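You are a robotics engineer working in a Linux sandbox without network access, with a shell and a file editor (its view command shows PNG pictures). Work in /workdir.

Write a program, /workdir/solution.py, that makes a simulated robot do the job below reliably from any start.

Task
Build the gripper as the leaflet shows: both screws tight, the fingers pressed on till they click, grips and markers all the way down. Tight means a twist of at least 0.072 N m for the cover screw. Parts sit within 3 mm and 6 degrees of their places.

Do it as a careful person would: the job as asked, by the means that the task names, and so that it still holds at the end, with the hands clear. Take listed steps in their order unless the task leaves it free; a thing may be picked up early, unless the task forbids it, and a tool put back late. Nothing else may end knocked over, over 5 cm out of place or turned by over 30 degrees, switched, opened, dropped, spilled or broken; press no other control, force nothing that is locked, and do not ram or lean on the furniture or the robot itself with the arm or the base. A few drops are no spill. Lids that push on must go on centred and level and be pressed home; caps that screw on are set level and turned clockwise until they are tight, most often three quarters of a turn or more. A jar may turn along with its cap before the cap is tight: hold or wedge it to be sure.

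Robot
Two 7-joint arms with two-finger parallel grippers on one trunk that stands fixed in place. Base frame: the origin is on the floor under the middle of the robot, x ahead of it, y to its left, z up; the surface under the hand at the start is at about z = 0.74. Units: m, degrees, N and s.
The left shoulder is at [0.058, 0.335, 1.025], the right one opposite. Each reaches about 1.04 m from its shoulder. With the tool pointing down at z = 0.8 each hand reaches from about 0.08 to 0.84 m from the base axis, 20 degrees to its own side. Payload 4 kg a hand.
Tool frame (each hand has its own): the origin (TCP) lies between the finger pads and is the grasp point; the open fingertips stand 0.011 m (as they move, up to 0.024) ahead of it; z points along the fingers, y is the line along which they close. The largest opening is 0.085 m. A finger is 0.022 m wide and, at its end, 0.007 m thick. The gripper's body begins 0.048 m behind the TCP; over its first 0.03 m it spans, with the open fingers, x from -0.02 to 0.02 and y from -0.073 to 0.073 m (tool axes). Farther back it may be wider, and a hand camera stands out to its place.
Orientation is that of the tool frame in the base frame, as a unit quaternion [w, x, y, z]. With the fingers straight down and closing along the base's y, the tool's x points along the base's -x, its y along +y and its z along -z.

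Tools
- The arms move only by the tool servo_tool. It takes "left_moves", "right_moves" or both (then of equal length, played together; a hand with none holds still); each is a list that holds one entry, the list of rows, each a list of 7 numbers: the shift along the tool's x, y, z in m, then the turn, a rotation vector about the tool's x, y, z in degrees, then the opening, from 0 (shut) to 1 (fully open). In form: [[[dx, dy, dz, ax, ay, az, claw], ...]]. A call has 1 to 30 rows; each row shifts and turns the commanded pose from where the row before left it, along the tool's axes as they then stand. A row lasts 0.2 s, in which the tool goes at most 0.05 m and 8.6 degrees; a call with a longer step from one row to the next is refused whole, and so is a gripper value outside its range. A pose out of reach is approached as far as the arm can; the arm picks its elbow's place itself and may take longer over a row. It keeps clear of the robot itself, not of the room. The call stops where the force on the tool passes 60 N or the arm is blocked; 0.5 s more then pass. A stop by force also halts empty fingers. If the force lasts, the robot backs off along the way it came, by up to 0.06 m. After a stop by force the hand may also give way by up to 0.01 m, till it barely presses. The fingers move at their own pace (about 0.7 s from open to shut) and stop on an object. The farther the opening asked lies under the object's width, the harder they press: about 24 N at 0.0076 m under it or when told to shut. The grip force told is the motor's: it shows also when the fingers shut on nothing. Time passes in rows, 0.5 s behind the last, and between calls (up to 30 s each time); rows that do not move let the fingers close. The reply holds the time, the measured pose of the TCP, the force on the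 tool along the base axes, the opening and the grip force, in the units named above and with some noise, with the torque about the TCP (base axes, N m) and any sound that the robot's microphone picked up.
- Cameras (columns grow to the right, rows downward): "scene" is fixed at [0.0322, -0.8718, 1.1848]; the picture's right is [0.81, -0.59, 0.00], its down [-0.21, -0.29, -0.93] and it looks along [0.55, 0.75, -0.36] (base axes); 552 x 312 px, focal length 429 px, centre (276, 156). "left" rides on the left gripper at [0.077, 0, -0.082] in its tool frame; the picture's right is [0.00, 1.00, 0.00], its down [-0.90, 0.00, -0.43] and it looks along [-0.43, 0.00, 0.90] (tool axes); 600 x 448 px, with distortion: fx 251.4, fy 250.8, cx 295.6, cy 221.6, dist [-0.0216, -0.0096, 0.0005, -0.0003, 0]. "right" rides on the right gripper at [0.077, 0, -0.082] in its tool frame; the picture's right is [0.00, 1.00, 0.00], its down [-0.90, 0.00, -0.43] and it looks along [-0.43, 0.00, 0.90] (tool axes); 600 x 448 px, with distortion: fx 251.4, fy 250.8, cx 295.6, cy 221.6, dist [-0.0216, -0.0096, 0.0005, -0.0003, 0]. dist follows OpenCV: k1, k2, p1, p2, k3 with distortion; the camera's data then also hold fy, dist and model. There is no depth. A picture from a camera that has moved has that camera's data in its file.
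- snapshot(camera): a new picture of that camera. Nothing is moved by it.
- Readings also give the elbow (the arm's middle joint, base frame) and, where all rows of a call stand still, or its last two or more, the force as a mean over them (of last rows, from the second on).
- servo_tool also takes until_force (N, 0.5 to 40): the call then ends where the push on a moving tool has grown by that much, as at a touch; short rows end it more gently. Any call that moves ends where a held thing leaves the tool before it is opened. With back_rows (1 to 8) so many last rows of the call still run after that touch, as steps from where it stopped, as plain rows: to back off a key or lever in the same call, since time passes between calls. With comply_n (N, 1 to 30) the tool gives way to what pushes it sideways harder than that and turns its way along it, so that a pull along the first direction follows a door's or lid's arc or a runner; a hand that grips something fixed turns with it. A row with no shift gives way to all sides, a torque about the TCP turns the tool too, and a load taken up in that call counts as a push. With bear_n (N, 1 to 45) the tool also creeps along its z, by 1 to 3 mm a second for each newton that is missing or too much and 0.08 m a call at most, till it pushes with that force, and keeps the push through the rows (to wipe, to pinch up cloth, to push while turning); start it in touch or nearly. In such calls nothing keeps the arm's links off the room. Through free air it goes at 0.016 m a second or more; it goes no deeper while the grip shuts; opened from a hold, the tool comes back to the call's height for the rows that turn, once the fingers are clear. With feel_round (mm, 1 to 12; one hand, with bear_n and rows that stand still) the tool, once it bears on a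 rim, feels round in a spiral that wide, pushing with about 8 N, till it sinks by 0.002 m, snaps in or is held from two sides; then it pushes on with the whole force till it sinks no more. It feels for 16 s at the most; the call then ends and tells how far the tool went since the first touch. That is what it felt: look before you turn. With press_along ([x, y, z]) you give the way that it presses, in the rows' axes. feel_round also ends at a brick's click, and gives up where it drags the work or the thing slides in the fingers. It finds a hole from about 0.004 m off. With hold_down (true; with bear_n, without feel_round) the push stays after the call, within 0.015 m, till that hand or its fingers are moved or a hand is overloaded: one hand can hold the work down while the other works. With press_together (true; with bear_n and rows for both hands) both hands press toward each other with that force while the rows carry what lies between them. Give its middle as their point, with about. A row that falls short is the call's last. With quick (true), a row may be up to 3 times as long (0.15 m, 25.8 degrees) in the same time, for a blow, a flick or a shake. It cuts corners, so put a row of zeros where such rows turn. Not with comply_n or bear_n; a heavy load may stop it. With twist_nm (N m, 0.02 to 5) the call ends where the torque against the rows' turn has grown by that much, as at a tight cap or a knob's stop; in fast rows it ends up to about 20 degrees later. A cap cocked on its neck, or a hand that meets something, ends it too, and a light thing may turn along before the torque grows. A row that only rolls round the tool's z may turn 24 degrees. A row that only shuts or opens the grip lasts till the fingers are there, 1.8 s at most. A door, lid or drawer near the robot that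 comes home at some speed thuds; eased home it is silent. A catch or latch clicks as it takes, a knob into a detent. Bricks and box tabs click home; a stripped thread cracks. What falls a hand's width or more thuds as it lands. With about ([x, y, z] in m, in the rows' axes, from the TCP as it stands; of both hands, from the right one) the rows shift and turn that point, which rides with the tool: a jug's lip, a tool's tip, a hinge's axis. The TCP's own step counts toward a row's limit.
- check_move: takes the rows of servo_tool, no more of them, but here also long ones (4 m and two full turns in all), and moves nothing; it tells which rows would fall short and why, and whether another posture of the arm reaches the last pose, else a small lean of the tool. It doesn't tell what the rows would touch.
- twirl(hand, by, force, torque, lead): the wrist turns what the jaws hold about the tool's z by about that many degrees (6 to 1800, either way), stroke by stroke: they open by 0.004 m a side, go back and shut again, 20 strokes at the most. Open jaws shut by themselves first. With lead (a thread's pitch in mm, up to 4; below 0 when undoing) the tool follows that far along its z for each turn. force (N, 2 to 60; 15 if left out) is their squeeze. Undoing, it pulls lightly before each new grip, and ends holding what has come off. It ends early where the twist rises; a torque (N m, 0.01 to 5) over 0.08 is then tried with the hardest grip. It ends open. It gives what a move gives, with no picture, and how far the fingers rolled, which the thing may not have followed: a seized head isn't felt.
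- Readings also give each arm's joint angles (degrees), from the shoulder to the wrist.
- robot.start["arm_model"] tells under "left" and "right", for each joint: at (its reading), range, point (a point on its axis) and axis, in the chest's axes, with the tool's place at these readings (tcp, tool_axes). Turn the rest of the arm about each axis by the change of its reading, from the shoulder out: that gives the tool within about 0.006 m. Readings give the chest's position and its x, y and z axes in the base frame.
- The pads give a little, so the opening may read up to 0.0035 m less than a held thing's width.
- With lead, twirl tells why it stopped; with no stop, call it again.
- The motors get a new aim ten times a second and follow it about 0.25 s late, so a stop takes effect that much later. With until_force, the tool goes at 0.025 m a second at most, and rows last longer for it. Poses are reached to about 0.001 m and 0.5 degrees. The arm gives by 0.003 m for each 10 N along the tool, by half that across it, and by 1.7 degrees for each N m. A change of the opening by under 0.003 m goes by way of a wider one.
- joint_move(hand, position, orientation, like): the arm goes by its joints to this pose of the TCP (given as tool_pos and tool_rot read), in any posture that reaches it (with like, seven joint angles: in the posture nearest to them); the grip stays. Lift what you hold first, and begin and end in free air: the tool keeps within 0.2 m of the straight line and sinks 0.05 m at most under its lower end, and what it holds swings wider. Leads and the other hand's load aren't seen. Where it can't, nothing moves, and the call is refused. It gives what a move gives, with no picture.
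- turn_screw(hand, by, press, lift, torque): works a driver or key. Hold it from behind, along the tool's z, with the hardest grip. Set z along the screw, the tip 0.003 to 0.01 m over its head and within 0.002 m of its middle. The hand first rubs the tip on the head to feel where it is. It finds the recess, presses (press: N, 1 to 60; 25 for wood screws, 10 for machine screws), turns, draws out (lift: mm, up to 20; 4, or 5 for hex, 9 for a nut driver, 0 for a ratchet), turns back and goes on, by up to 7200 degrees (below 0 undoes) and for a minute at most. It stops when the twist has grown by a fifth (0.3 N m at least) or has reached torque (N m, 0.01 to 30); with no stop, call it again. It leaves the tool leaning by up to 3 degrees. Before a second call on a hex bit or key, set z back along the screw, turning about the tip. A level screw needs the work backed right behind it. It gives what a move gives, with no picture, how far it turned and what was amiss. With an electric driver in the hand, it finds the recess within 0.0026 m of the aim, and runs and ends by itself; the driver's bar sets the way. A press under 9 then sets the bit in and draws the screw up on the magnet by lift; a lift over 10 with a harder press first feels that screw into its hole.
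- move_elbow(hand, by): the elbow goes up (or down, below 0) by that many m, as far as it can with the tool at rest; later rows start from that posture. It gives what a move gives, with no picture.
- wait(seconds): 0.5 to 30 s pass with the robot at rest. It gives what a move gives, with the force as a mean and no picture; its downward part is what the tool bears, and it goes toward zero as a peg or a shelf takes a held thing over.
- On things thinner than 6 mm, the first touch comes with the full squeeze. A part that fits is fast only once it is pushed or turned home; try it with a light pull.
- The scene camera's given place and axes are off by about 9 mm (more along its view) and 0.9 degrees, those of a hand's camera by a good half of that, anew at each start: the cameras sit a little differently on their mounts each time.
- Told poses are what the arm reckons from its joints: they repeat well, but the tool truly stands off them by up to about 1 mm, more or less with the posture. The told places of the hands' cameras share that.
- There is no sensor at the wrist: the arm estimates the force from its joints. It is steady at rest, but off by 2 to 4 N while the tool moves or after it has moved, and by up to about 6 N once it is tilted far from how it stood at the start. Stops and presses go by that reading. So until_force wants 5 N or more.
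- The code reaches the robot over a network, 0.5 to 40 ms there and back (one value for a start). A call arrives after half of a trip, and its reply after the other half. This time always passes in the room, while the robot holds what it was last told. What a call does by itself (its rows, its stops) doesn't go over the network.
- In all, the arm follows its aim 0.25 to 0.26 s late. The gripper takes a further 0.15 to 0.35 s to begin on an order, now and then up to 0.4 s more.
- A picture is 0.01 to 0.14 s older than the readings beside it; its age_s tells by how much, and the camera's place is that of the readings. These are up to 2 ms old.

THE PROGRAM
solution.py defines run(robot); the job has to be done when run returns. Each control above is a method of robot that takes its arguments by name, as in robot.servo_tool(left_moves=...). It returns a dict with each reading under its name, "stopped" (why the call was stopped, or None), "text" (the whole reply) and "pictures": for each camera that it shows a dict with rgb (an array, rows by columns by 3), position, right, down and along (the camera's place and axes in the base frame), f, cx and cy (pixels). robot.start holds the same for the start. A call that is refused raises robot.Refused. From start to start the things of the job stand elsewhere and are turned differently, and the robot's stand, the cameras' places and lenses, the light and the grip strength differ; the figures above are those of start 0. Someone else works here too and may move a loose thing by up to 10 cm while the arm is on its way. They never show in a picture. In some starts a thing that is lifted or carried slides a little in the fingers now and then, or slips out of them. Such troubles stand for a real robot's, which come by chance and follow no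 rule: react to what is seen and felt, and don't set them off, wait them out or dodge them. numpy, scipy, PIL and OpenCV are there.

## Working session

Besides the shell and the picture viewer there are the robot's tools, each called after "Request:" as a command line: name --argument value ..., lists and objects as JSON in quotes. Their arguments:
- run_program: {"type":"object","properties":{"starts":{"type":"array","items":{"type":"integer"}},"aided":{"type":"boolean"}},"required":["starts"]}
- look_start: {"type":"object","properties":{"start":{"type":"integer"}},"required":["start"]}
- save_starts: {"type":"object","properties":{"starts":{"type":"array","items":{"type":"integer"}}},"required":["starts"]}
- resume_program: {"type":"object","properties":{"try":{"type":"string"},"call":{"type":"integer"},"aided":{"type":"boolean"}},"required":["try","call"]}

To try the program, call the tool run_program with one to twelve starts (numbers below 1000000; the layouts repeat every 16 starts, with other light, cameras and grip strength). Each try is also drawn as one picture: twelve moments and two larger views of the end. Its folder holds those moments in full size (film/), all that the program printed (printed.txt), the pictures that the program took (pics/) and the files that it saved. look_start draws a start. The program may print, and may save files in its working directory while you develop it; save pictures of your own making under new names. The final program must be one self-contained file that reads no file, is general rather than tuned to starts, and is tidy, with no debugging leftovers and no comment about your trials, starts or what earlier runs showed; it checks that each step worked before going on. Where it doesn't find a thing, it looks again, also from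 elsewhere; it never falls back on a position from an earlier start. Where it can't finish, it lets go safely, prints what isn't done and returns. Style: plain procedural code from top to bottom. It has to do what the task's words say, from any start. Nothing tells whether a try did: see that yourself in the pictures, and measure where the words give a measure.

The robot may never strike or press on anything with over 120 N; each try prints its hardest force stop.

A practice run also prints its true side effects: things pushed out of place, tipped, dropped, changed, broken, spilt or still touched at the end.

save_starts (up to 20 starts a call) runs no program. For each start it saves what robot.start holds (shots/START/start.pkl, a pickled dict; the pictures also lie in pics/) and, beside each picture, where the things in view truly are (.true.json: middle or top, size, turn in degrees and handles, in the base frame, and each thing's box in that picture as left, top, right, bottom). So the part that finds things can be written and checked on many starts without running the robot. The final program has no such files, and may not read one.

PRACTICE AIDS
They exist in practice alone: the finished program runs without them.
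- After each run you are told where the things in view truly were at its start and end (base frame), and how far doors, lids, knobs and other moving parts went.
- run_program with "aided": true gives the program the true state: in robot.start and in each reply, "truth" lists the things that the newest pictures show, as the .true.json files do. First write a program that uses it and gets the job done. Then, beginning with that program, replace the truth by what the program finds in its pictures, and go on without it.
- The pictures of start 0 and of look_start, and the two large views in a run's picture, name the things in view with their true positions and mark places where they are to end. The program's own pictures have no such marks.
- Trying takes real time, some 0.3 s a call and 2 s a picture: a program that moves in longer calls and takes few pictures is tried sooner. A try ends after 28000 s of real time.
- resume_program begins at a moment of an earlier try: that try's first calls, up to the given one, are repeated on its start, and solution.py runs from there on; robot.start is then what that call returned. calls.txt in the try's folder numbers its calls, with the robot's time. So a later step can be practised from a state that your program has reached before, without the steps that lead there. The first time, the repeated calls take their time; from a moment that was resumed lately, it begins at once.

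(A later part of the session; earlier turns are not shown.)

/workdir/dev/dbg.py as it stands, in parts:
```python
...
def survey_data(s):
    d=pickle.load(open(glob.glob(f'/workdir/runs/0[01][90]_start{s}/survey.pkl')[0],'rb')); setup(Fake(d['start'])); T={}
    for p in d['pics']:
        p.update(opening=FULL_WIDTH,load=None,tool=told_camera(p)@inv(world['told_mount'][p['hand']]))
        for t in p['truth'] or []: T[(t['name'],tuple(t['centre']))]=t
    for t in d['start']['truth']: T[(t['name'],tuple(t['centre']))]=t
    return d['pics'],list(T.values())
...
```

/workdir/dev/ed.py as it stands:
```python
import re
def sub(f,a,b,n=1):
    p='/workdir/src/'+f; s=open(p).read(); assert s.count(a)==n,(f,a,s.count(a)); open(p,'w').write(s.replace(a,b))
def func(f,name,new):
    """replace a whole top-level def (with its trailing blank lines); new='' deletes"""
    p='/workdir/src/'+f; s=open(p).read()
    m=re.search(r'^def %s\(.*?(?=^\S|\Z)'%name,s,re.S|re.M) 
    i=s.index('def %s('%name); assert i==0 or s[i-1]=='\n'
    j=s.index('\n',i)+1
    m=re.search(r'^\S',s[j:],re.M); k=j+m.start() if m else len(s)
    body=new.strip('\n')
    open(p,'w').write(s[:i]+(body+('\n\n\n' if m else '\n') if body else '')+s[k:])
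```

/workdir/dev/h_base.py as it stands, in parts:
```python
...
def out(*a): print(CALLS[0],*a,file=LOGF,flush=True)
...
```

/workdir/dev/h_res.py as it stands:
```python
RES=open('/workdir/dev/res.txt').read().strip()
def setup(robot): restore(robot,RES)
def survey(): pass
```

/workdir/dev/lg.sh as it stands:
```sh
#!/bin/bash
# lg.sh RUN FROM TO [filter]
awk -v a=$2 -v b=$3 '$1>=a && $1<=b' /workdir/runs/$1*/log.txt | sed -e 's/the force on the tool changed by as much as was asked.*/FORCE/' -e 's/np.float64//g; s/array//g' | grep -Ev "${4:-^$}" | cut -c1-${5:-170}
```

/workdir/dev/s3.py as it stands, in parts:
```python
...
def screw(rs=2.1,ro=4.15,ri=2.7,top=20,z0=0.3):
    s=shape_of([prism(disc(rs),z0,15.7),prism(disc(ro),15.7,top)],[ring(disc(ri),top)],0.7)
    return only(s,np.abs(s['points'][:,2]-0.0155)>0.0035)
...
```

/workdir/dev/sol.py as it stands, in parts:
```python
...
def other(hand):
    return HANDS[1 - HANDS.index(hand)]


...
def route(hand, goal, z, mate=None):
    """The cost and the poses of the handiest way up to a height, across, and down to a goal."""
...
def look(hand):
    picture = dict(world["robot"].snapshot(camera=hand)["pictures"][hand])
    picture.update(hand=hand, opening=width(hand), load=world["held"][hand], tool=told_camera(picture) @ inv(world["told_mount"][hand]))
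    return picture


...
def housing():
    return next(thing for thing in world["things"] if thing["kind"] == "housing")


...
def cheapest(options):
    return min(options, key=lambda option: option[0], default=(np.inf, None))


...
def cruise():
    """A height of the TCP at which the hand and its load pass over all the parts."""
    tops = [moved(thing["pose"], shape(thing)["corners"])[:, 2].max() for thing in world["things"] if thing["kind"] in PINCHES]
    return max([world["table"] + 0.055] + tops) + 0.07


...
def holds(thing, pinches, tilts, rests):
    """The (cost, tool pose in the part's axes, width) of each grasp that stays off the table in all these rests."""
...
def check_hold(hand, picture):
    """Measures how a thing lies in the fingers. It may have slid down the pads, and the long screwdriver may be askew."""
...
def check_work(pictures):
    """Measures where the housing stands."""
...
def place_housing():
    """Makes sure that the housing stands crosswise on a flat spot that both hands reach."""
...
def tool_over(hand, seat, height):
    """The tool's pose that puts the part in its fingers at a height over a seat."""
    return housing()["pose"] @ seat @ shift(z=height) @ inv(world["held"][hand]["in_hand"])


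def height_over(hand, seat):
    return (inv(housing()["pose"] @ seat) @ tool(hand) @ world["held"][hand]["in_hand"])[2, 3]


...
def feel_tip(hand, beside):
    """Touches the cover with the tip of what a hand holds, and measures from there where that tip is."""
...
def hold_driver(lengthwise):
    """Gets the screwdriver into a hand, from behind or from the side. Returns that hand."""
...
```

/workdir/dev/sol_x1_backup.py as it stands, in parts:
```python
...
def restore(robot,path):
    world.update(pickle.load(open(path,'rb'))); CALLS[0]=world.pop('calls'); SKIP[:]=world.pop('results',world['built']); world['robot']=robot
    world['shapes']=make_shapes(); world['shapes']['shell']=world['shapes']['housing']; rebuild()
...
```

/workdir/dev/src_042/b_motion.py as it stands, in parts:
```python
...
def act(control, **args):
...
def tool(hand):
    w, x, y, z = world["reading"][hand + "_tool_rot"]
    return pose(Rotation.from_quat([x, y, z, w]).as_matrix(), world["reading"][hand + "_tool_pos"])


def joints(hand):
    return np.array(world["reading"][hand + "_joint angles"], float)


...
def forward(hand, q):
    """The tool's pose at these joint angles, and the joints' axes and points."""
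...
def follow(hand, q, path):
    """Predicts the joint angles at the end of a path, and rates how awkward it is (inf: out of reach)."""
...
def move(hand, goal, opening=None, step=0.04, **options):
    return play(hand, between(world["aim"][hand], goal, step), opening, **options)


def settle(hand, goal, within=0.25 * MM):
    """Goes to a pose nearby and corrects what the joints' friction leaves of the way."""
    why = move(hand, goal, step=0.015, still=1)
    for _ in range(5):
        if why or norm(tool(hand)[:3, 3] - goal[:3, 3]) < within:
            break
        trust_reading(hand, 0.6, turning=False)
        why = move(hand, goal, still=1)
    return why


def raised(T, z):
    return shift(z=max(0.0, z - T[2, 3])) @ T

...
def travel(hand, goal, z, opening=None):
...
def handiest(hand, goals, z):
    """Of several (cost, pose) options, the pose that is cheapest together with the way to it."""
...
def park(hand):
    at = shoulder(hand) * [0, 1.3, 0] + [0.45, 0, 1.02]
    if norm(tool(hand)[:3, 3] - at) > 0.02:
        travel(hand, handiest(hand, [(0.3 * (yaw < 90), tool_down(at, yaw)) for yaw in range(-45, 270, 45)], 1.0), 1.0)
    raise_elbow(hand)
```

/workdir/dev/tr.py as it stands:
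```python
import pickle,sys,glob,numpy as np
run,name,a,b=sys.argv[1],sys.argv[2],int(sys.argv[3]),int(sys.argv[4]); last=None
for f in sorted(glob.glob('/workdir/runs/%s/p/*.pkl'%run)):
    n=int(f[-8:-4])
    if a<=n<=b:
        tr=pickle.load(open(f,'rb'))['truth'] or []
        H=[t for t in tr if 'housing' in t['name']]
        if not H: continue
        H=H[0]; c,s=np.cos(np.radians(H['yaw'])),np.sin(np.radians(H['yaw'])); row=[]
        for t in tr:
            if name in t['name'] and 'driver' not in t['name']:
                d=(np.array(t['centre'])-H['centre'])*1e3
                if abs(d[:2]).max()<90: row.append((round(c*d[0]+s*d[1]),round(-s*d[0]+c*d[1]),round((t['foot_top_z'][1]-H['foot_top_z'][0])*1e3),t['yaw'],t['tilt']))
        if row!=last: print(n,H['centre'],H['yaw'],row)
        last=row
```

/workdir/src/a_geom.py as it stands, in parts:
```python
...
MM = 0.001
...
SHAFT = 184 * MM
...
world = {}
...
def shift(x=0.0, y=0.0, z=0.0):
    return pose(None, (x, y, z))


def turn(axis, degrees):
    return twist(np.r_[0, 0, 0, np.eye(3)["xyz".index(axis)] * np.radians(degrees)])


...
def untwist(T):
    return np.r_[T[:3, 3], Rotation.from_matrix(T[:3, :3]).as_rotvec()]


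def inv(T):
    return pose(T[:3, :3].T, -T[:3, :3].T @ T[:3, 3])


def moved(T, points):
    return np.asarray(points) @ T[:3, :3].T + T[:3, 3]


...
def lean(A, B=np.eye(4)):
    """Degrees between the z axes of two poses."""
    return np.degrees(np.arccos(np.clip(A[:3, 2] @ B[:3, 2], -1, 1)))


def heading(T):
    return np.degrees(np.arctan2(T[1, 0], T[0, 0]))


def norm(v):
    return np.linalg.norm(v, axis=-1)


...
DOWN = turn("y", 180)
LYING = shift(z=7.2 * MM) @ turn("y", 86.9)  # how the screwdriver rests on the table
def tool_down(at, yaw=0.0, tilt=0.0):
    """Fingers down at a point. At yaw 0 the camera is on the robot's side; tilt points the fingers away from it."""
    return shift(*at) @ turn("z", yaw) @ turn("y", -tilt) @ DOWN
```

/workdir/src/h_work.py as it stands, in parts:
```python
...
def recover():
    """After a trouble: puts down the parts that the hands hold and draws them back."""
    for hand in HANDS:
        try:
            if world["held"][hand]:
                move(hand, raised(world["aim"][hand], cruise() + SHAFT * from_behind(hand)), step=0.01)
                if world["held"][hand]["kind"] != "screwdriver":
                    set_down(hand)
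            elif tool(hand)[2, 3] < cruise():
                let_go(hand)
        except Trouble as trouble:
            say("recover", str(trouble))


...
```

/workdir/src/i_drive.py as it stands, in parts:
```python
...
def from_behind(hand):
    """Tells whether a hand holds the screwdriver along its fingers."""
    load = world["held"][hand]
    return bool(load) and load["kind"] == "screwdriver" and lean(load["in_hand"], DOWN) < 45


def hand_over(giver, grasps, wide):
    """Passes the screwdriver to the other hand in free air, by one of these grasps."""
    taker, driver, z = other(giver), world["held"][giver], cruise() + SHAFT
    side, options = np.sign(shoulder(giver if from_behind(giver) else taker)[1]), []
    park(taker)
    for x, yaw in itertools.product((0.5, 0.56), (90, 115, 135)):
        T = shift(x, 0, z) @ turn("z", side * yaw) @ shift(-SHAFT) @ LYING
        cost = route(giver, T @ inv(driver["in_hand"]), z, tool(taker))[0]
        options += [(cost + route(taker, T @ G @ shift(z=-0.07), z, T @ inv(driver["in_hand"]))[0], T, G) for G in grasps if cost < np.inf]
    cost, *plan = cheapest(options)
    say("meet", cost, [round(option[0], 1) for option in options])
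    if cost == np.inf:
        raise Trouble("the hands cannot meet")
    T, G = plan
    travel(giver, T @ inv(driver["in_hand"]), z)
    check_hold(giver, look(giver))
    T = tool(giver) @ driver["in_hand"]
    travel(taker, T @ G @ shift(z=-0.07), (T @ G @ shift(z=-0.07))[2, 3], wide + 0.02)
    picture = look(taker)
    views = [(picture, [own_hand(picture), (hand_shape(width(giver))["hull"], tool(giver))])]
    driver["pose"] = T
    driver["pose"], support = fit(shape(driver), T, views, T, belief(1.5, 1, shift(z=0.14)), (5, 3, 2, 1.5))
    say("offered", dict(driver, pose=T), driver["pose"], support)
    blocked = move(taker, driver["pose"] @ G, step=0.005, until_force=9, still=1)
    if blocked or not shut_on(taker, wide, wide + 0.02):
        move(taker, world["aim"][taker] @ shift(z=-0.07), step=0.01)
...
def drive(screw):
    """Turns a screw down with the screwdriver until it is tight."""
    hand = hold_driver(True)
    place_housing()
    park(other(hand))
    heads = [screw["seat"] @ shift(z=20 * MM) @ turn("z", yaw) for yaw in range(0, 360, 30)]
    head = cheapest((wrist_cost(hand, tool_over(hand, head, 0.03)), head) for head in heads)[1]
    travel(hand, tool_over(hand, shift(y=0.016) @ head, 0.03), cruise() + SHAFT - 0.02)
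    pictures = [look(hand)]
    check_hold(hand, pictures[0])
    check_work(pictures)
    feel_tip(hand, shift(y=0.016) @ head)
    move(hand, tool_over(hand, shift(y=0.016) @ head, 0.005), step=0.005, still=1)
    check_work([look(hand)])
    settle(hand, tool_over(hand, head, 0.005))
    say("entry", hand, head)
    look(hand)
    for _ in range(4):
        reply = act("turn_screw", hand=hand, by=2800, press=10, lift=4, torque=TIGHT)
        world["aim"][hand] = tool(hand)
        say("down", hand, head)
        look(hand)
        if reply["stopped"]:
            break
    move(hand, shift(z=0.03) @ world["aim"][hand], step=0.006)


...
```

```bash
cd /workdir/dev; python - <<'E'
from ed import *
sub('i_drive.py','''    taker, driver, z = other(giver), world["held"][giver], cruise() + SHAFT
''','''    taker, driver, z = other(giver), world["held"][giver], carrying(giver)
''')
sub('i_drive.py','''    for x, yaw in itertools.product((0.5, 0.56), (90, 115, 135)):
        T = shift(x, 0, z) @ turn("z", side * yaw) @ shift(-SHAFT) @ LYING
''','''    for x, y, yaw in itertools.product((0.42, 0.5), (0, -0.07), (90, 115)):
        T = shift(x, side * y, world["table"] + 0.23) @ turn("z", side * yaw) @ shift(-SHAFT) @ LYING
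''')
sub('i_drive.py','route(taker, T @ G @ shift(z=-0.07), z, T @ inv','route(taker, T @ G @ shift(z=-0.07), 1.0, T @ inv')
sub('i_drive.py','(T @ G @ shift(z=-0.07))[2, 3], wide + 0.02)','1.0, wide + 0.02)')
sub('i_drive.py','cruise() + SHAFT - 0.02','carrying(hand)',2)
sub('i_drive.py','''def hand_over(''','''def carrying(hand):
    """A height of the TCP at which a hand passes over all the parts with what it holds."""
    return cruise() + from_behind(hand) * (SHAFT - 0.03)


def hand_over(''')
sub('h_work.py','cruise() + SHAFT * from_behind(hand)','carrying(hand)')
E
cd ..; python build.py h_base; cd dev;  (timeout 500 python fake.py 0 6 7 1 4 > o1.txt 2>&1 &  timeout 500 python fake.py 15 11 13 10 14 > o2.txt 2>&1; wait); cat o1.txt o2.txt | sed 's/.*\(meet.*meet\)/\1/' | cut -c1-300
```

```text
1883 lines
meet 0.9 [0.9 inf inf inf 0.9 4.8 inf inf 0.9 4.6 2.  5.1 0.9 4.6 1.8 inf]|q[-14.  97.   8.]|q[-16.  78.  -4.]|meet 0.7 [0.8 3.3 0.7 2.2 0.8 0.8 0.7 0.8]|SET screwdriver [ 0.53 -0.45]
meet 0.9 [0.9 4.9 inf inf 0.9 4.8 inf inf 1.4 inf 2.  5.1 1.1 inf 1.8 inf]|q[14. 73.  5.]|q[14. 54. -6.]|meet 0.6 [0.7 0.6 2.2 0.7 0.7 0.6 0.7]|SET screwdriver [ 0.56 -0.46]|p:fing 6.5 r|tilt14|SET finger [0.38 0.08]
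meet 0.9 [0.9 inf inf inf 0.9 4.9 inf inf 1.3 4.6 2.  5.  0.9 inf 1.9 inf]|q[-4. 93. 10.]|q[-5. 73.  0.]|meet 0.7 [0.8 3.2 0.7 2.3 0.8 0.8 0.7 0.8]|SET screwdriver [ 0.49 -0.5 ]|p:fing 3.6 l|p:fing inf -|tilt15|SET finger [0.38 0.1 ]
meet 1.9 [1.9 6.2 inf inf 1.9 5.8 inf inf 2.3 5.5 2.8 5.9 1.9 inf 2.7 inf]|q[ 6. 91. -9.]|q[-1. 72.  8.]|meet 0.7 [0.8 0.7 2.3 0.8 0.8 0.7 0.8]|SET screwdriver [ 0.63 -0.49]|T:('the arm cannot get there', 'add fetch pick park handiest')|T:('the arm cannot get there', 'add fetch pick park handiest')|
meet 1.6 [1.6 5.2 inf inf 1.6 5.4 inf inf 2.3 inf 2.5 5.6 1.9 inf 2.4 5.3]|q[ 12. 100.  -1.]|q[  9.  86. -13.]|meet 0.6 [0.7 0.6 2.3 0.7 0.7 0.6 0.7]|SET screwdriver [ 0.59 -0.26]|p:mark inf -|tilt14|SET marker [ 0.37 -0.09]
meet 1.7 [1.7 inf inf inf 1.7 5.6 inf inf 2.  5.4 2.6 5.6 1.7 inf 2.4 inf]|q[ -1. 111.   4.]|q[ -7. 100. -14.]|meet 0.6 [0.7 0.6 2.2 0.7 0.7 0.6 0.7]|SET screwdriver [ 0.68 -0.4 ]|p:fing 8.6 r|tilt15|SET finger [ 0.34 -0.07]
meet 0.9 [1.  inf inf inf 0.9 4.9 inf inf 1.2 4.6 2.  5.  0.9 inf 1.8 inf]|q[ 4. 95. -7.]|q[-3. 78. 10.]|meet 0.7 [0.8 0.7 2.3 0.8 0.8 0.7 0.8]|SET screwdriver [ 0.62 -0.49]
meet 1.8 [2.1 5.6 inf inf 1.8 5.4 inf inf 2.8 inf 2.6 5.5 2.4 inf 2.5 5.7]|q[21. 93. -7.]|q[13. 74. 12.]|meet 0.7 [0.8 0.7 2.4 0.8 0.8 0.7 0.8]|SET screwdriver [ 0.54 -0.29]|p:grip inf -|tilt30|SET grip [0.36 0.11]
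meet 1.1 [1.1 3.7 inf inf 1.1 3.5 inf inf 1.1 5.8 2.1 3.6 1.1 inf 1.9 3.6]|q[-13.  89. -17.]|q[-19.  70.   0.]|meet 0.7 [0.8 3.5 0.7 2.2 0.8 0.8 0.7 0.8]|SET screwdriver [ 0.63 -0.34]|p:fing 6.1 r|tilt15|SET finger [0.37 0.12]|p:mark 6.7 r|SET marker [0.36 0.11]
meet 1.4 [1.4 inf inf inf 1.4 5.2 inf inf 1.6 5.  2.3 5.5 1.4 5.1 2.2 inf]|q[ -4.  92. -11.]|q[-11.  74.   5.]|meet 0.7 [0.8 0.7 2.2 0.8 0.8 0.7 0.8]|SET screwdriver [ 0.62 -0.34]|p:grip 8.0 l|tilt15|SET grip [0.49 0.  ]
```

```bash
cd /workdir/dev; python - <<'E'
from ed import *
sub('i_drive.py','''    for x, y, yaw in itertools.product((0.42, 0.5), (0, -0.07), (90, 115)):
        T = shift(x, side * y, world["table"] + 0.23) @ turn("z", side * yaw) @ shift(-SHAFT) @ LYING
''','''    for x, y in itertools.product((0.42, 0.48), (0, -0.07)):
        T = shift(x, side * y, world["table"] + 0.23) @ turn("z", side * 90) @ shift(-SHAFT) @ LYING
''')
sub('b_motion.py','''        travel(hand, handiest(hand, [(0.3 * (yaw < 90), tool_down(at, yaw)) for yaw in range(-45, 270, 45)], 1.0), 1.0)
''','''        z = carrying(hand) + 0.02
        travel(hand, handiest(hand, [(0.3 * (yaw < 90), tool_down(at, yaw)) for yaw in range(-45, 270, 45)], z), z)
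''')
open('h_res.py','w').write('''RES=open('/workdir/dev/res.txt').read().strip()
def setup(robot):
    restore(robot,RES)
    for th in world['things']:
        if th['kind']=='screwdriver' and lean(th['rest'])<1: th.update(pose=th['pose']@turn('z',180)@shift(-.108)@LYING,rest=LYING)
def survey(): pass
''')
open('h_x1.py','w').write('''_add=add
def add(kind,*a):
    if kind=='finger': raise KeyboardInterrupt
    return _add(kind,*a)
_run2=run
def run(robot):
    try: _run2(robot)
    except KeyboardInterrupt: print('stopped',NOTE)
''')
E
echo /workdir/runs/042_start6/ck_0417.pkl > res.txt; cd ..; python build.py h_base h_res h_x1; cd dev; timeout 300 python fake.py 1 15 | sed 's/.*\(meet.*meet\)/\1/' | cut -c1-300; sed -n 415,418p ../runs/042_start6/calls.txt
```

```text
1902 lines
meet 1.8 [1.9 inf 1.9 5.8 1.9 inf 1.8 inf]|q[  3.  91. -10.]|q[-4. 72.  7.]|meet 0.7 [0.8 0.7 0.8 0.7]|SET screwdriver [ 0.63 -0.49]|p:fing 4.1 r|tilt15|SET finger [0.37 0.14]|p:grip 11.1 r|tilt15|SET grip [0.36 0.12]|p:grip inf -|tilt60|SET grip [0.36 0.12]
meet 2.1 [2.6 6.3 2.1 6.  7.4 inf 6.2 inf]|q[ 10. 111.   6.]|q[  4. 100. -11.]|meet 0.6 [0.6 0.6 0.6 0.6]|SET screwdriver [ 0.68 -0.4 ]|p:fing 8.5 r|tilt15|SET finger [ 0.34 -0.07]
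415 593.6 s servo_tool
416 595.4 s servo_tool
417 596.7 s servo_tool
418 600.4 s servo_tool
```

Request:
resume_program --try "042_start6" --call 417 --aided true

```text
start 6: the program ran to its end; ended at 1017 s after 81 calls; force stops 0; side effects: none; picture: runs/043_start6/film.png
truly, at the start (base frame, m): gripper housing middle [0.586, -0.069, 0.766], turned -175.0 degrees; servo middle [0.617, 0.064, 0.762], turned -55.0 degrees; pinion middle [0.717, -0.276, 0.745], turned 20.0 degrees; jaw rack middle [0.565, -0.181, 0.757], turned 2.0 degrees; jaw rack middle [0.425, -0.255, 0.756], turned -169.0 degrees; slotted cover middle [0.363, 0.082, 0.742], turned -151.0 degrees; finger grip middle [0.364, -0.015, 0.75], turned -33.0 degrees; finger marker middle [0.526, -0.239, 0.749], turned -144.0 degrees; finger grip middle [0.511, -0.138, 0.752], turned -25.0 degrees; finger marker middle [0.671, -0.181, 0.749], turned 44.0 degrees; cover screw middle [0.602, -0.367, 0.75], turned -3.0 degrees; gripper finger middle [0.427, -0.102, 0.765], turned 157.0 degrees; gripper finger middle [0.722, -0.149, 0.767], turned -14.0 degrees; cross screwdriver middle [0.668, -0.429, 0.755], turned -167.0 degrees
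truly, at the end (base frame, m): gripper housing middle [0.51, -0.004, 0.766], turned -89.0 degrees; jaw rack middle [0.503, 0.002, 0.799], turned -89.0 degrees; jaw rack middle [0.516, -0.012, 0.799], turned 91.0 degrees; slotted cover middle [0.509, -0.004, 0.797], turned -89.0 degrees; finger grip middle [0.364, -0.015, 0.75], turned -33.0 degrees; finger marker middle [0.526, -0.239, 0.749], turned -144.0 degrees; finger grip middle [0.511, -0.138, 0.752], turned -25.0 degrees; finger marker middle [0.671, -0.181, 0.749], turned 44.0 degrees; cover screw middle [0.511, -0.064, 0.795], turned 6.0 degrees; gripper finger middle [0.427, -0.102, 0.765], turned 157.0 degrees; gripper finger middle [0.722, -0.149, 0.767], turned -14.0 degrees; cross screwdriver middle [0.671, -0.43, 0.755], turned -167.0 degrees; rover deck middle [0.649, -0.605, 0.748], turned -90.0 degrees; rover battery middle [0.509, -0.63, 0.753], turned -90.0 degrees; rover marker middle [0.744, -0.735, 0.752], turned -90.0 degrees; range sensor middle [0.677, -0.74, 0.755], turned -90.0 degrees
stopped []
```

```bash
cd /workdir; dev/lg.sh 043_start6 417 600 'confirm hou' 220; tail -81 runs/043_start6/calls.txt | grep -B1 turn_screw | tr '\n' ';'; cd dev; python tr.py 043_start6 screw 417 600; ls -la --time-style=full-iso ../runs/043_start6/ck_* | awk '{print $7,$9}' | cut -c1-8,19-
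```

```text
417 ========= drive  t 596.7 cpu 1 MB 112
420 confirm screwdriver sup 0.62 d 0.10 0.99 9.78 -0.09 0.59 -0.12 | at 568.24 -452.05 745.13 -9.93 86.21 10.40
423 between screwdriver sup 0.49 d -1.05 -0.23 -0.38 -0.07 0.22 -0.10 | at 567.86 -452.36 746.16 -10.09 86.41 10.36
430 width 0.032 0.0325 40.7
431 meet 1.0404 [(1.4), (4.9), (1.0), (4.6), (1.9), inf, (1.5), inf]
433 hold screwdriver sup 0.48 d 0.01 0.77 2.04 1.86 -0.77 0.34 | at 138.21 0.77 22.35 1.71 -93.45 -1.24
435 offered screwdriver sup 0.19 d 3.99 -0.70 2.12 -0.04 -1.12 0.15 | at 419.40 -252.17 969.95 -66.33 64.37 70.13
437 width 0.0296 0.031 40.5
442 hold screwdriver sup 0.55 d -0.01 2.85 -1.42 -1.01 -0.39 0.01 | at -0.92 2.85 182.91 127.10 -127.08 1.82
442 work housing sup 0.40 d -0.24 -0.31 -0.46 -2.20 0.82 0.06 | at 509.82 -2.83 739.31 0.14 0.11 90.76
444    > stopped in row 9 (left hand): FORCE
444 down 0.68 -0.38 3.39 0.06 -0.12 -0.20 F [-0.9, 0.6, -0.4]
445 tip screwdriver sup 0.61 d -1.02 0.41 -0.03 -0.39 -0.03 -0.00 | at -1.98 3.31 186.27 126.91 -126.90 2.28
447 work housing sup 0.40 d 1.05 -0.45 0.16 -2.26 -0.35 -0.04 | at 509.65 -3.09 738.94 0.18 0.05 90.71
453 entry -0.17 -0.98 4.94 -0.24 0.14 0.32 F [0.9, 0.2, -1.9]
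455    > turned: 219.0
455 down 11.72 6.19 -3.85 -2.15 -0.16 178.88 F [0.0, -0.2, -2.2]
457    > turned: 0.0
457    > stopped: the bit has slid off the head
457 down 14.50 0.71 -18.98 -2.29 -1.55 80.99 F [-0.8, -0.8, -2.5]
459 ========= drive  t 733.7 cpu 8 MB 261
461 hold screwdriver sup 0.62 d -1.82 -2.02 -0.38 0.70 -0.78 0.03 | at -3.79 1.29 185.90 -126.91 126.86 -2.37
461 work housing sup 0.47 d 0.22 -0.30 -0.29 -1.67 -0.45 0.12 | at 510.39 -3.50 738.84 0.13 0.17 90.91
463    > stopped in row 9 (left hand): FORCE
463 down 0.66 0.02 1.25 0.05 -0.10 0.10 F [0.6, 0.8, 0.6]
464 tip screwdriver sup 0.62 d 0.01 0.06 -0.01 0.02 -0.01 0.00 | at -3.81 1.37 187.14 -126.90 126.85 -2.36
466 work housing sup 0.46 d 0.23 -0.36 -0.20 -2.15 -0.40 0.18 | at 510.02 -3.44 738.74 0.11 0.15 90.89
472 entry 0.14 -0.16 4.85 -0.23 0.17 0.12 F [-0.4, 0.6, -1.6]
474    > turned: 221.0
474 down 0.84 3.58 2.10 1.15 -2.88 -178.91 F [-0.5, -0.9, -1.8]
476    > turned: 622.0
476 down 2.60 -0.24 0.26 1.56 -3.15 -156.84 F [-0.5, -0.5, -1.6]
478    > turned: 541.0
478 down 2.62 0.17 -1.54 1.43 -3.11 -153.63 F [0.1, 0.5, -1.8]
480    > turned: 636.0
480    > stopped: the twist has grown
480 down 0.06 -0.00 -7.20 -0.65 -1.18 -61.23 F [0.4, -0.6, 0.0]
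482 ========= put_back  t 985.0 cpu 13 MB 262
482 meet 1.6627 [(1.7), (1.8), (2.1), (2.3)]
484 hold screwdriver sup 0.59 d -1.00 -1.03 0.23 0.35 -0.22 0.06 | at -4.81 0.33 187.36 -126.68 126.51 -2.22
486 offered screwdriver sup 0.65 d -1.86 -0.83 0.50 -0.59 0.48 0.32 | at 420.22 -183.32 976.15 -66.56 67.42 71.00
488 width 0.032 0.0325 40.9
492    > left hand out of reach, approached as far as the arm can: row 1
494 hold screwdriver sup 0.38 d 1.40 -0.30 -1.87 0.09 -0.09 -0.10 | at 139.97 -0.30 18.20 -0.01 -92.85 -0.15
496    > stopped in row 11 (right hand): FORCE
496 set_down screwdriver sup 0.00 d -0.98 0.01 0.01 -0.00 -0.33 -0.04 | at 568.33 -452.75 747.18 -10.00 86.15 10.55
498 ========= add finger t 1016.9 cpu 14 MB 262
454 657.5 s snapshot;455 720.7 s turn_screw;456 720.7 s snapshot;457 732.1 s turn_screw;--;473 751.8 s snapshot;474 823.5 s turn_screw;475 823.5 s snapshot;476 881.2 s turn_screw;477 881.2 s snapshot;478 927.4 s turn_screw;479 927.4 s snapshot;480 983.2 s turn_screw;420 [0.509, -0.004, 0.766] -89.0 [(-60, 0, 69, -2.0, 0)]
433 [0.509, -0.004, 0.766] -89.0 [(-60, 0, 69, -2.0, 0), (60, 0, 69, 20.0, 0)]
435 [0.509, -0.004, 0.766] -89.0 [(60, 0, 69, 20.0, 0)]
442 [0.509, -0.004, 0.766] -89.0 [(-60, 0, 69, -2.0, 0), (60, 0, 69, 20.0, 0)]
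456 [0.509, -0.004, 0.766] -89.0 [(-60, 0, 69, -164.0, 0), (60, 0, 69, 20.0, 0)]
475 [0.51, -0.004, 0.766] -89.0 [(-60, -1, 69, -164.0, 0), (60, 0, 69, 62.0, 0)]
477 [0.51, -0.004, 0.766] -89.0 [(-60, -1, 69, -164.0, 0), (60, 0, 67, 89.0, 0)]
479 [0.51, -0.004, 0.766] -89.0 [(-60, -1, 69, -164.0, 0), (60, 0, 66, -89.0, 0)]
481 [0.51, -0.004, 0.766] -89.0 [(60, 0, 65, 6.0, 0)]
21:13:01 ../runs/043_start6/ck_0417.pkl
21:17:03 ../runs/043_start6/ck_0459.pkl
21:24:15 ../runs/043_start6/ck_0482.pkl
21:24:46 ../runs/043_start6/ck_0498.pkl
```

View /workdir/runs/043_start6/film.png

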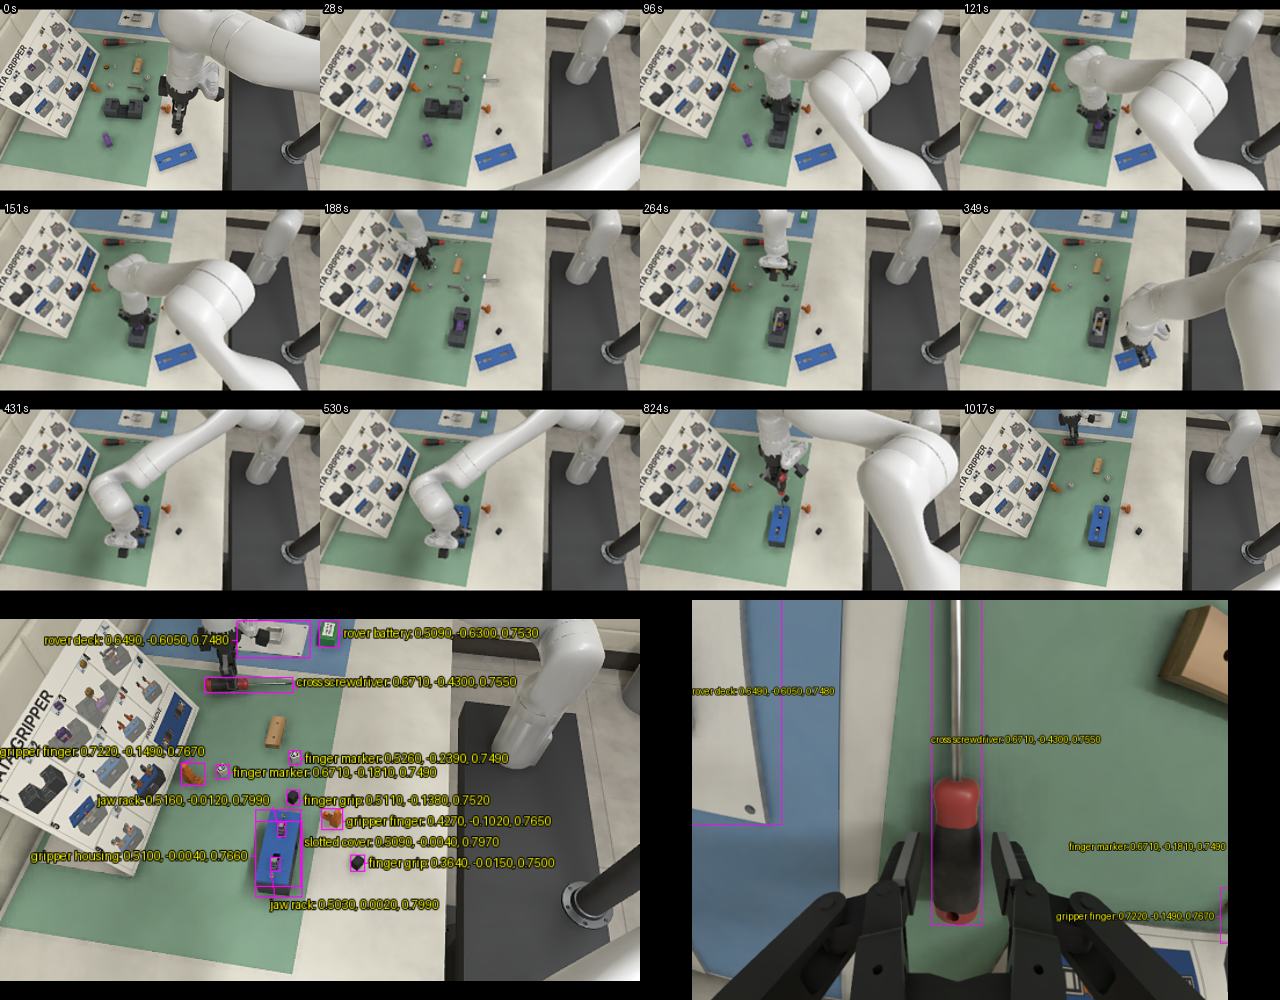

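```bash
cd /workdir/dev; python - <<'E'
from ed import *
func('b_motion.py','settle','''
def settle(hand, goal, within=0.25 * MM):
    """Goes to a pose nearby, and corrects what the joints' friction leaves of the way of the TCP or of the load's foot."""
    point = world["held"][hand]["in_hand"][:3, 3] if world["held"][hand] else np.zeros(3)
    why = move(hand, goal, step=0.015, still=1)
    for _ in range(4):
        error = moved(tool(hand), point) - moved(goal, point)
        if why or norm(error * [1, 1, 0.5]) < within:
            break
        world["aim"][hand] = shift(*error * (0.6 if norm(error) < 2 * MM else 1)) @ world["aim"][hand]
        why = move(hand, goal, still=1)
    return why
''')
open('h_x1.py','w').write('''
def plumb(hand, head, height):
    T, tip = tool_over(hand, head, height), world["held"][hand]["in_hand"][:3, 3]
    return shift(*moved(T, tip)) @ turn("z", heading(T @ DOWN)) @ DOWN @ shift(*-tip)
def roll(hand,degrees,**options):
    n=int(np.ceil(abs(degrees)/23))
    r=act('servo_tool',**{hand+'_moves':[[[0,0,0,0,0,degrees/n,0]]*n+[[0]*7]*2]},about=world['held'][hand]['in_hand'][:3,3].tolist(),**options)
    world['aim'][hand]=tool(hand); return r
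def rep(tag,hand,head):
    H=[t for t in TRUTH['now'] if 'housing' in t['name']]; c=(housing()['pose']@head)[:3,3]
    S=[t for t in TRUTH['now'] if t['name']=='cover screw' and norm((t['centre']-c)[:2])<.02]; r=world['reading']
    tip=moved(inv(housing()['pose'])@tool(hand),world['held'][hand]['in_hand'][:3,3])-head[:3,3]
    out('X',tag,'t %.0f'%r['t'],'q7 %.0f'%joints(hand)[6],'tip',(tip*1e3).round(2),'lean %.1f'%lean(tool(hand),DOWN),'F',r[hand+'_contact_force'],'Tz',r[hand+'_ft_torque'][2],'screw',[(t['foot_top_z'][1],t['yaw']) for t in S],'H',[(t['centre'][:2],t['yaw']) for t in H])
def drive(screw):
    hand = hold_driver(True); place_housing(); park(other(hand))
    heads = [screw["seat"] @ shift(z=20 * MM) @ turn("z", yaw) for yaw in range(0, 360, 15)]
    def cost(goal):
        c,path=route(hand, goal, carrying(hand), tool(other(hand)))
        return c+abs(follow(hand,joints(hand),path)[0][6]+135)/30 if path else np.inf
    head = cheapest((cost(tool_over(hand, head, 0.03)), head) for head in heads)[1]
    travel(hand, plumb(hand, shift(y=0.016) @ head, 0.03), carrying(hand))
    pictures = [look(hand)]; check_hold(hand, pictures[0]); check_work(pictures)
    feel_tip(hand, shift(y=0.016) @ head)
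    move(hand, plumb(hand, shift(y=0.016) @ head, 0.005), step=0.005, still=1)
    check_work([look(hand)])
    z=0.0; first=not world.get('second'); world['second']=True
    for k in range(7):
        settle(hand, plumb(hand, head, z+0.0015),0.4*MM); rep('over',hand,head)
        if k==0: look(hand)
        move(hand,shift(z=-.007)@world['aim'][hand],step=.0011,until_force=6,still=1); rep('sunk',hand,head)
        if k==0:
            for _ in range(6): roll(hand,45,bear_n=8); rep('roll45',hand,head)
        else: roll(hand,270,bear_n=8); rep('roll',hand,head)
        z=height_over(hand,head)+.003
        move(hand,shift(z=.005)@world['aim'][hand],still=1); roll(hand,-270)
    for k in range(3):
        settle(hand, plumb(hand, head, z+0.0015),0.4*MM); look(hand)
        move(hand,shift(z=-.007)@world['aim'][hand],step=.0011,until_force=6,still=1); rep('sunk',hand,head)
        for _ in range(9):
            r=roll(hand,30,bear_n=8 if first else 14); rep('roll30',hand,head)
        move(hand,shift(z=.005)@world['aim'][hand],still=1); roll(hand,-270)
    move(hand, shift(z=0.03) @ world["aim"][hand], step=0.006); look(hand)
def put_back(): raise KeyboardInterrupt
_run2=run
def run(robot):
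    try: _run2(robot)
    except KeyboardInterrupt: print('stopped',NOTE)
''')
E
cd ..; python build.py h_base h_res h_x1; cd dev; python - <<'E'
from dbg import *
survey_data(0); q=joints('left'); q[6]=0; T=forward('left',q)[0]; q[6]=10; print(np.degrees(untwist(inv(T)@forward('left',q)[0])[3:]))
E
```

```text
1943 lines
[-0. -0. 10.]
```

```bash
cd /workdir && ls && wc -l src/*.py && cat dev/res.txt && cat dev/h_x1.py && cat src/i_drive.py
```

```text
build.py
dev
pics
runs
shots
solution.py
src
start0
v
   99 src/a_geom.py
  218 src/b_motion.py
  223 src/c_shapes.py
  192 src/d_vision.py
  224 src/e_find.py
  149 src/f_plan.py
  221 src/g_look.py
  364 src/h_work.py
  108 src/i_drive.py
   29 src/z_run.py
 1827 total
/workdir/runs/042_start6/ck_0417.pkl

def plumb(hand, head, height):
    T, tip = tool_over(hand, head, height), world["held"][hand]["in_hand"][:3, 3]
    return shift(*moved(T, tip)) @ turn("z", heading(T @ DOWN)) @ DOWN @ shift(*-tip)
def roll(hand,degrees,**options):
    n=int(np.ceil(abs(degrees)/23))
    r=act('servo_tool',**{hand+'_moves':[[[0,0,0,0,0,degrees/n,0]]*n+[[0]*7]*2]},about=world['held'][hand]['in_hand'][:3,3].tolist(),**options)
    world['aim'][hand]=tool(hand); return r
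def rep(tag,hand,head):
    H=[t for t in TRUTH['now'] if 'housing' in t['name']]; c=(housing()['pose']@head)[:3,3]
    S=[t for t in TRUTH['now'] if t['name']=='cover screw' and norm((t['centre']-c)[:2])<.02]; r=world['reading']
    tip=moved(inv(housing()['pose'])@tool(hand),world['held'][hand]['in_hand'][:3,3])-head[:3,3]
    out('X',tag,'t %.0f'%r['t'],'q7 %.0f'%joints(hand)[6],'tip',(tip*1e3).round(2),'lean %.1f'%lean(tool(hand),DOWN),'F',r[hand+'_contact_force'],'Tz',r[hand+'_ft_torque'][2],'screw',[(t['foot_top_z'][1],t['yaw']) for t in S],'H',[(t['centre'][:2],t['yaw']) for t in H])
def drive(screw):
    hand = hold_driver(True); place_housing(); park(other(hand))
    heads = [screw["seat"] @ shift(z=20 * MM) @ turn("z", yaw) for yaw in range(0, 360, 15)]
    def cost(goal):
        c,path=route(hand, goal, carrying(hand), tool(other(hand)))
        return c+abs(follow(hand,joints(hand),path)[0][6]+135)/30 if path else np.inf
    head = cheapest((cost(tool_over(hand, head, 0.03)), head) for head in heads)[1]
    travel(hand, plumb(hand, shift(y=0.016) @ head, 0.03), carrying(hand))
    pictures = [look(hand)]; check_hold(hand, pictures[0]); check_work(pictures)
    feel_tip(hand, shift(y=0.016) @ head)
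    move(hand, plumb(hand, shift(y=0.016) @ head, 0.005), step=0.005, still=1)
    check_work([look(hand)])
    z=0.0; first=not world.get('second'); world['second']=True
    for k in range(7):
        settle(hand, plumb(hand, head, z+0.0015),0.4*MM); rep('over',hand,head)
        if k==0: look(hand)
        move(hand,shift(z=-.007)@world['aim'][hand],step=.0011,until_force=6,still=1); rep('sunk',hand,head)
        if k==0:
            for _ in range(6): roll(hand,45,bear_n=8); rep('roll45',hand,head)
        else: roll(hand,270,bear_n=8); rep('roll',hand,head)
        z=height_over(hand,head)+.003
        move(hand,shift(z=.005)@world['aim'][hand],still=1); roll(hand,-270)
    for k in range(3):
        settle(hand, plumb(hand, head, z+0.0015),0.4*MM); look(hand)
        move(hand,shift(z=-.007)@world['aim'][hand],step=.0011,until_force=6,still=1); rep('sunk',hand,head)
        for _ in range(9):
            r=roll(hand,30,bear_n=8 if first else 14); rep('roll30',hand,head)
        move(hand,shift(z=.005)@world['aim'][hand],still=1); roll(hand,-270)
    move(hand, shift(z=0.03) @ world["aim"][hand], step=0.006); look(hand)
def put_back(): raise KeyboardInterrupt
_run2=run
def run(robot):
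    try: _run2(robot)
    except KeyboardInterrupt: print('stopped',NOTE)

# ---------------------------------------------------------------- the screwdriver

def from_behind(hand):
    """Tells whether a hand holds the screwdriver along its fingers."""
    load = world["held"][hand]
    return bool(load) and load["kind"] == "screwdriver" and lean(load["in_hand"], DOWN) < 45


def carrying(hand):
    """A height of the TCP at which a hand passes over all the parts with what it holds."""
    return cruise() + from_behind(hand) * (SHAFT - 0.03)


def hand_over(giver, grasps, wide):
    """Passes the screwdriver to the other hand in free air, by one of these grasps."""
    taker, driver, z = other(giver), world["held"][giver], carrying(giver)
    side, options = np.sign(shoulder(giver if from_behind(giver) else taker)[1]), []
    park(taker)
    for x, y in itertools.product((0.42, 0.48), (0, -0.07)):
        T = shift(x, side * y, world["table"] + 0.23) @ turn("z", side * 90) @ shift(-SHAFT) @ LYING
        cost = route(giver, T @ inv(driver["in_hand"]), z, tool(taker))[0]
        options += [(cost + route(taker, T @ G @ shift(z=-0.07), 1.0, T @ inv(driver["in_hand"]))[0], T, G) for G in grasps if cost < np.inf]
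    cost, *plan = cheapest(options)
    say("meet", cost, [round(option[0], 1) for option in options])
    if cost == np.inf:
        raise Trouble("the hands cannot meet")
    T, G = plan
    travel(giver, T @ inv(driver["in_hand"]), z)
    check_hold(giver, look(giver))
    T = tool(giver) @ driver["in_hand"]
    travel(taker, T @ G @ shift(z=-0.07), 1.0, wide + 0.02)
    picture = look(taker)
    views = [(picture, [own_hand(picture), (hand_shape(width(giver))["hull"], tool(giver))])]
    driver["pose"] = T
    driver["pose"], support = fit(shape(driver), T, views, T, belief(1.5, 1, shift(z=0.14)), (5, 3, 2, 1.5))
    say("offered", dict(driver, pose=T), driver["pose"], support)
    blocked = move(taker, driver["pose"] @ G, step=0.005, until_force=9, still=1)
    if blocked or not shut_on(taker, wide, wide + 0.02):
        move(taker, world["aim"][taker] @ shift(z=-0.07), step=0.01)
        raise Trouble("the screwdriver was not handed over")
    world["held"][giver] = None
    take(taker, driver, G)
    play(giver, [], width(giver) + 0.02, still=2)
    move(giver, world["aim"][giver] @ shift(z=-0.07), step=0.012)
    park(giver)


def hold_driver(lengthwise):
    """Gets the screwdriver into a hand, from behind or from the side. Returns that hand."""
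    if not any(world["held"].values()):
        if not loose("screwdriver"):
            search("screwdriver")
        driver = loose("screwdriver")[0]
        plan = plan_grasp(driver, holds(driver, PINCHES["screwdriver"][0], (87, 100, 112), [LYING]), lambda *_: 0)[1]
        if plan is None:
            doubt(driver)
            raise Trouble("the fingers cannot get at the screwdriver")
        pick(driver, LYING, *plan)
        world.setdefault("borrowed", (driver["pose"], plan[1]))
    hand = next(hand for hand in HANDS if world["held"][hand])
    if from_behind(hand) == lengthwise:
        return hand
    if lengthwise:
        hand_over(hand, [tool_down((0, 0, SHAFT), yaw) for yaw in (90, 270)], 31 * MM)
    else:
        hand_over(hand, [world["borrowed"][1]], 32.5 * MM)
    return other(hand)


def put_back():
    """Lays the screwdriver down where it was taken."""
    if "borrowed" in world:
        lay(hold_driver(False), world["borrowed"][0])
        del world["borrowed"]


def drive(screw):
    """Turns a screw down with the screwdriver until it is tight."""
    hand = hold_driver(True)
    place_housing()
    park(other(hand))
    heads = [screw["seat"] @ shift(z=20 * MM) @ turn("z", yaw) for yaw in range(0, 360, 30)]
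    head = cheapest((wrist_cost(hand, tool_over(hand, head, 0.03)), head) for head in heads)[1]
    travel(hand, tool_over(hand, shift(y=0.016) @ head, 0.03), carrying(hand))
    pictures = [look(hand)]
    check_hold(hand, pictures[0])
    check_work(pictures)
    feel_tip(hand, shift(y=0.016) @ head)
    move(hand, tool_over(hand, shift(y=0.016) @ head, 0.005), step=0.005, still=1)
    check_work([look(hand)])
    settle(hand, tool_over(hand, head, 0.005))
    say("entry", hand, head)
    look(hand)
    for _ in range(4):
        reply = act("turn_screw", hand=hand, by=2800, press=10, lift=4, torque=TIGHT)
        world["aim"][hand] = tool(hand)
        say("down", hand, head)
        look(hand)
        if reply["stopped"]:
            break
    move(hand, shift(z=0.03) @ world["aim"][hand], step=0.006)


def wrist_cost(hand, goal):
    """The cost of going to a pose from which the wrist is to roll to and fro."""
    cost, path = route(hand, goal, carrying(hand), tool(other(hand)))
    return cost + abs(follow(hand, joints(hand), path)[0][6]) / 60 if path else np.inf
```

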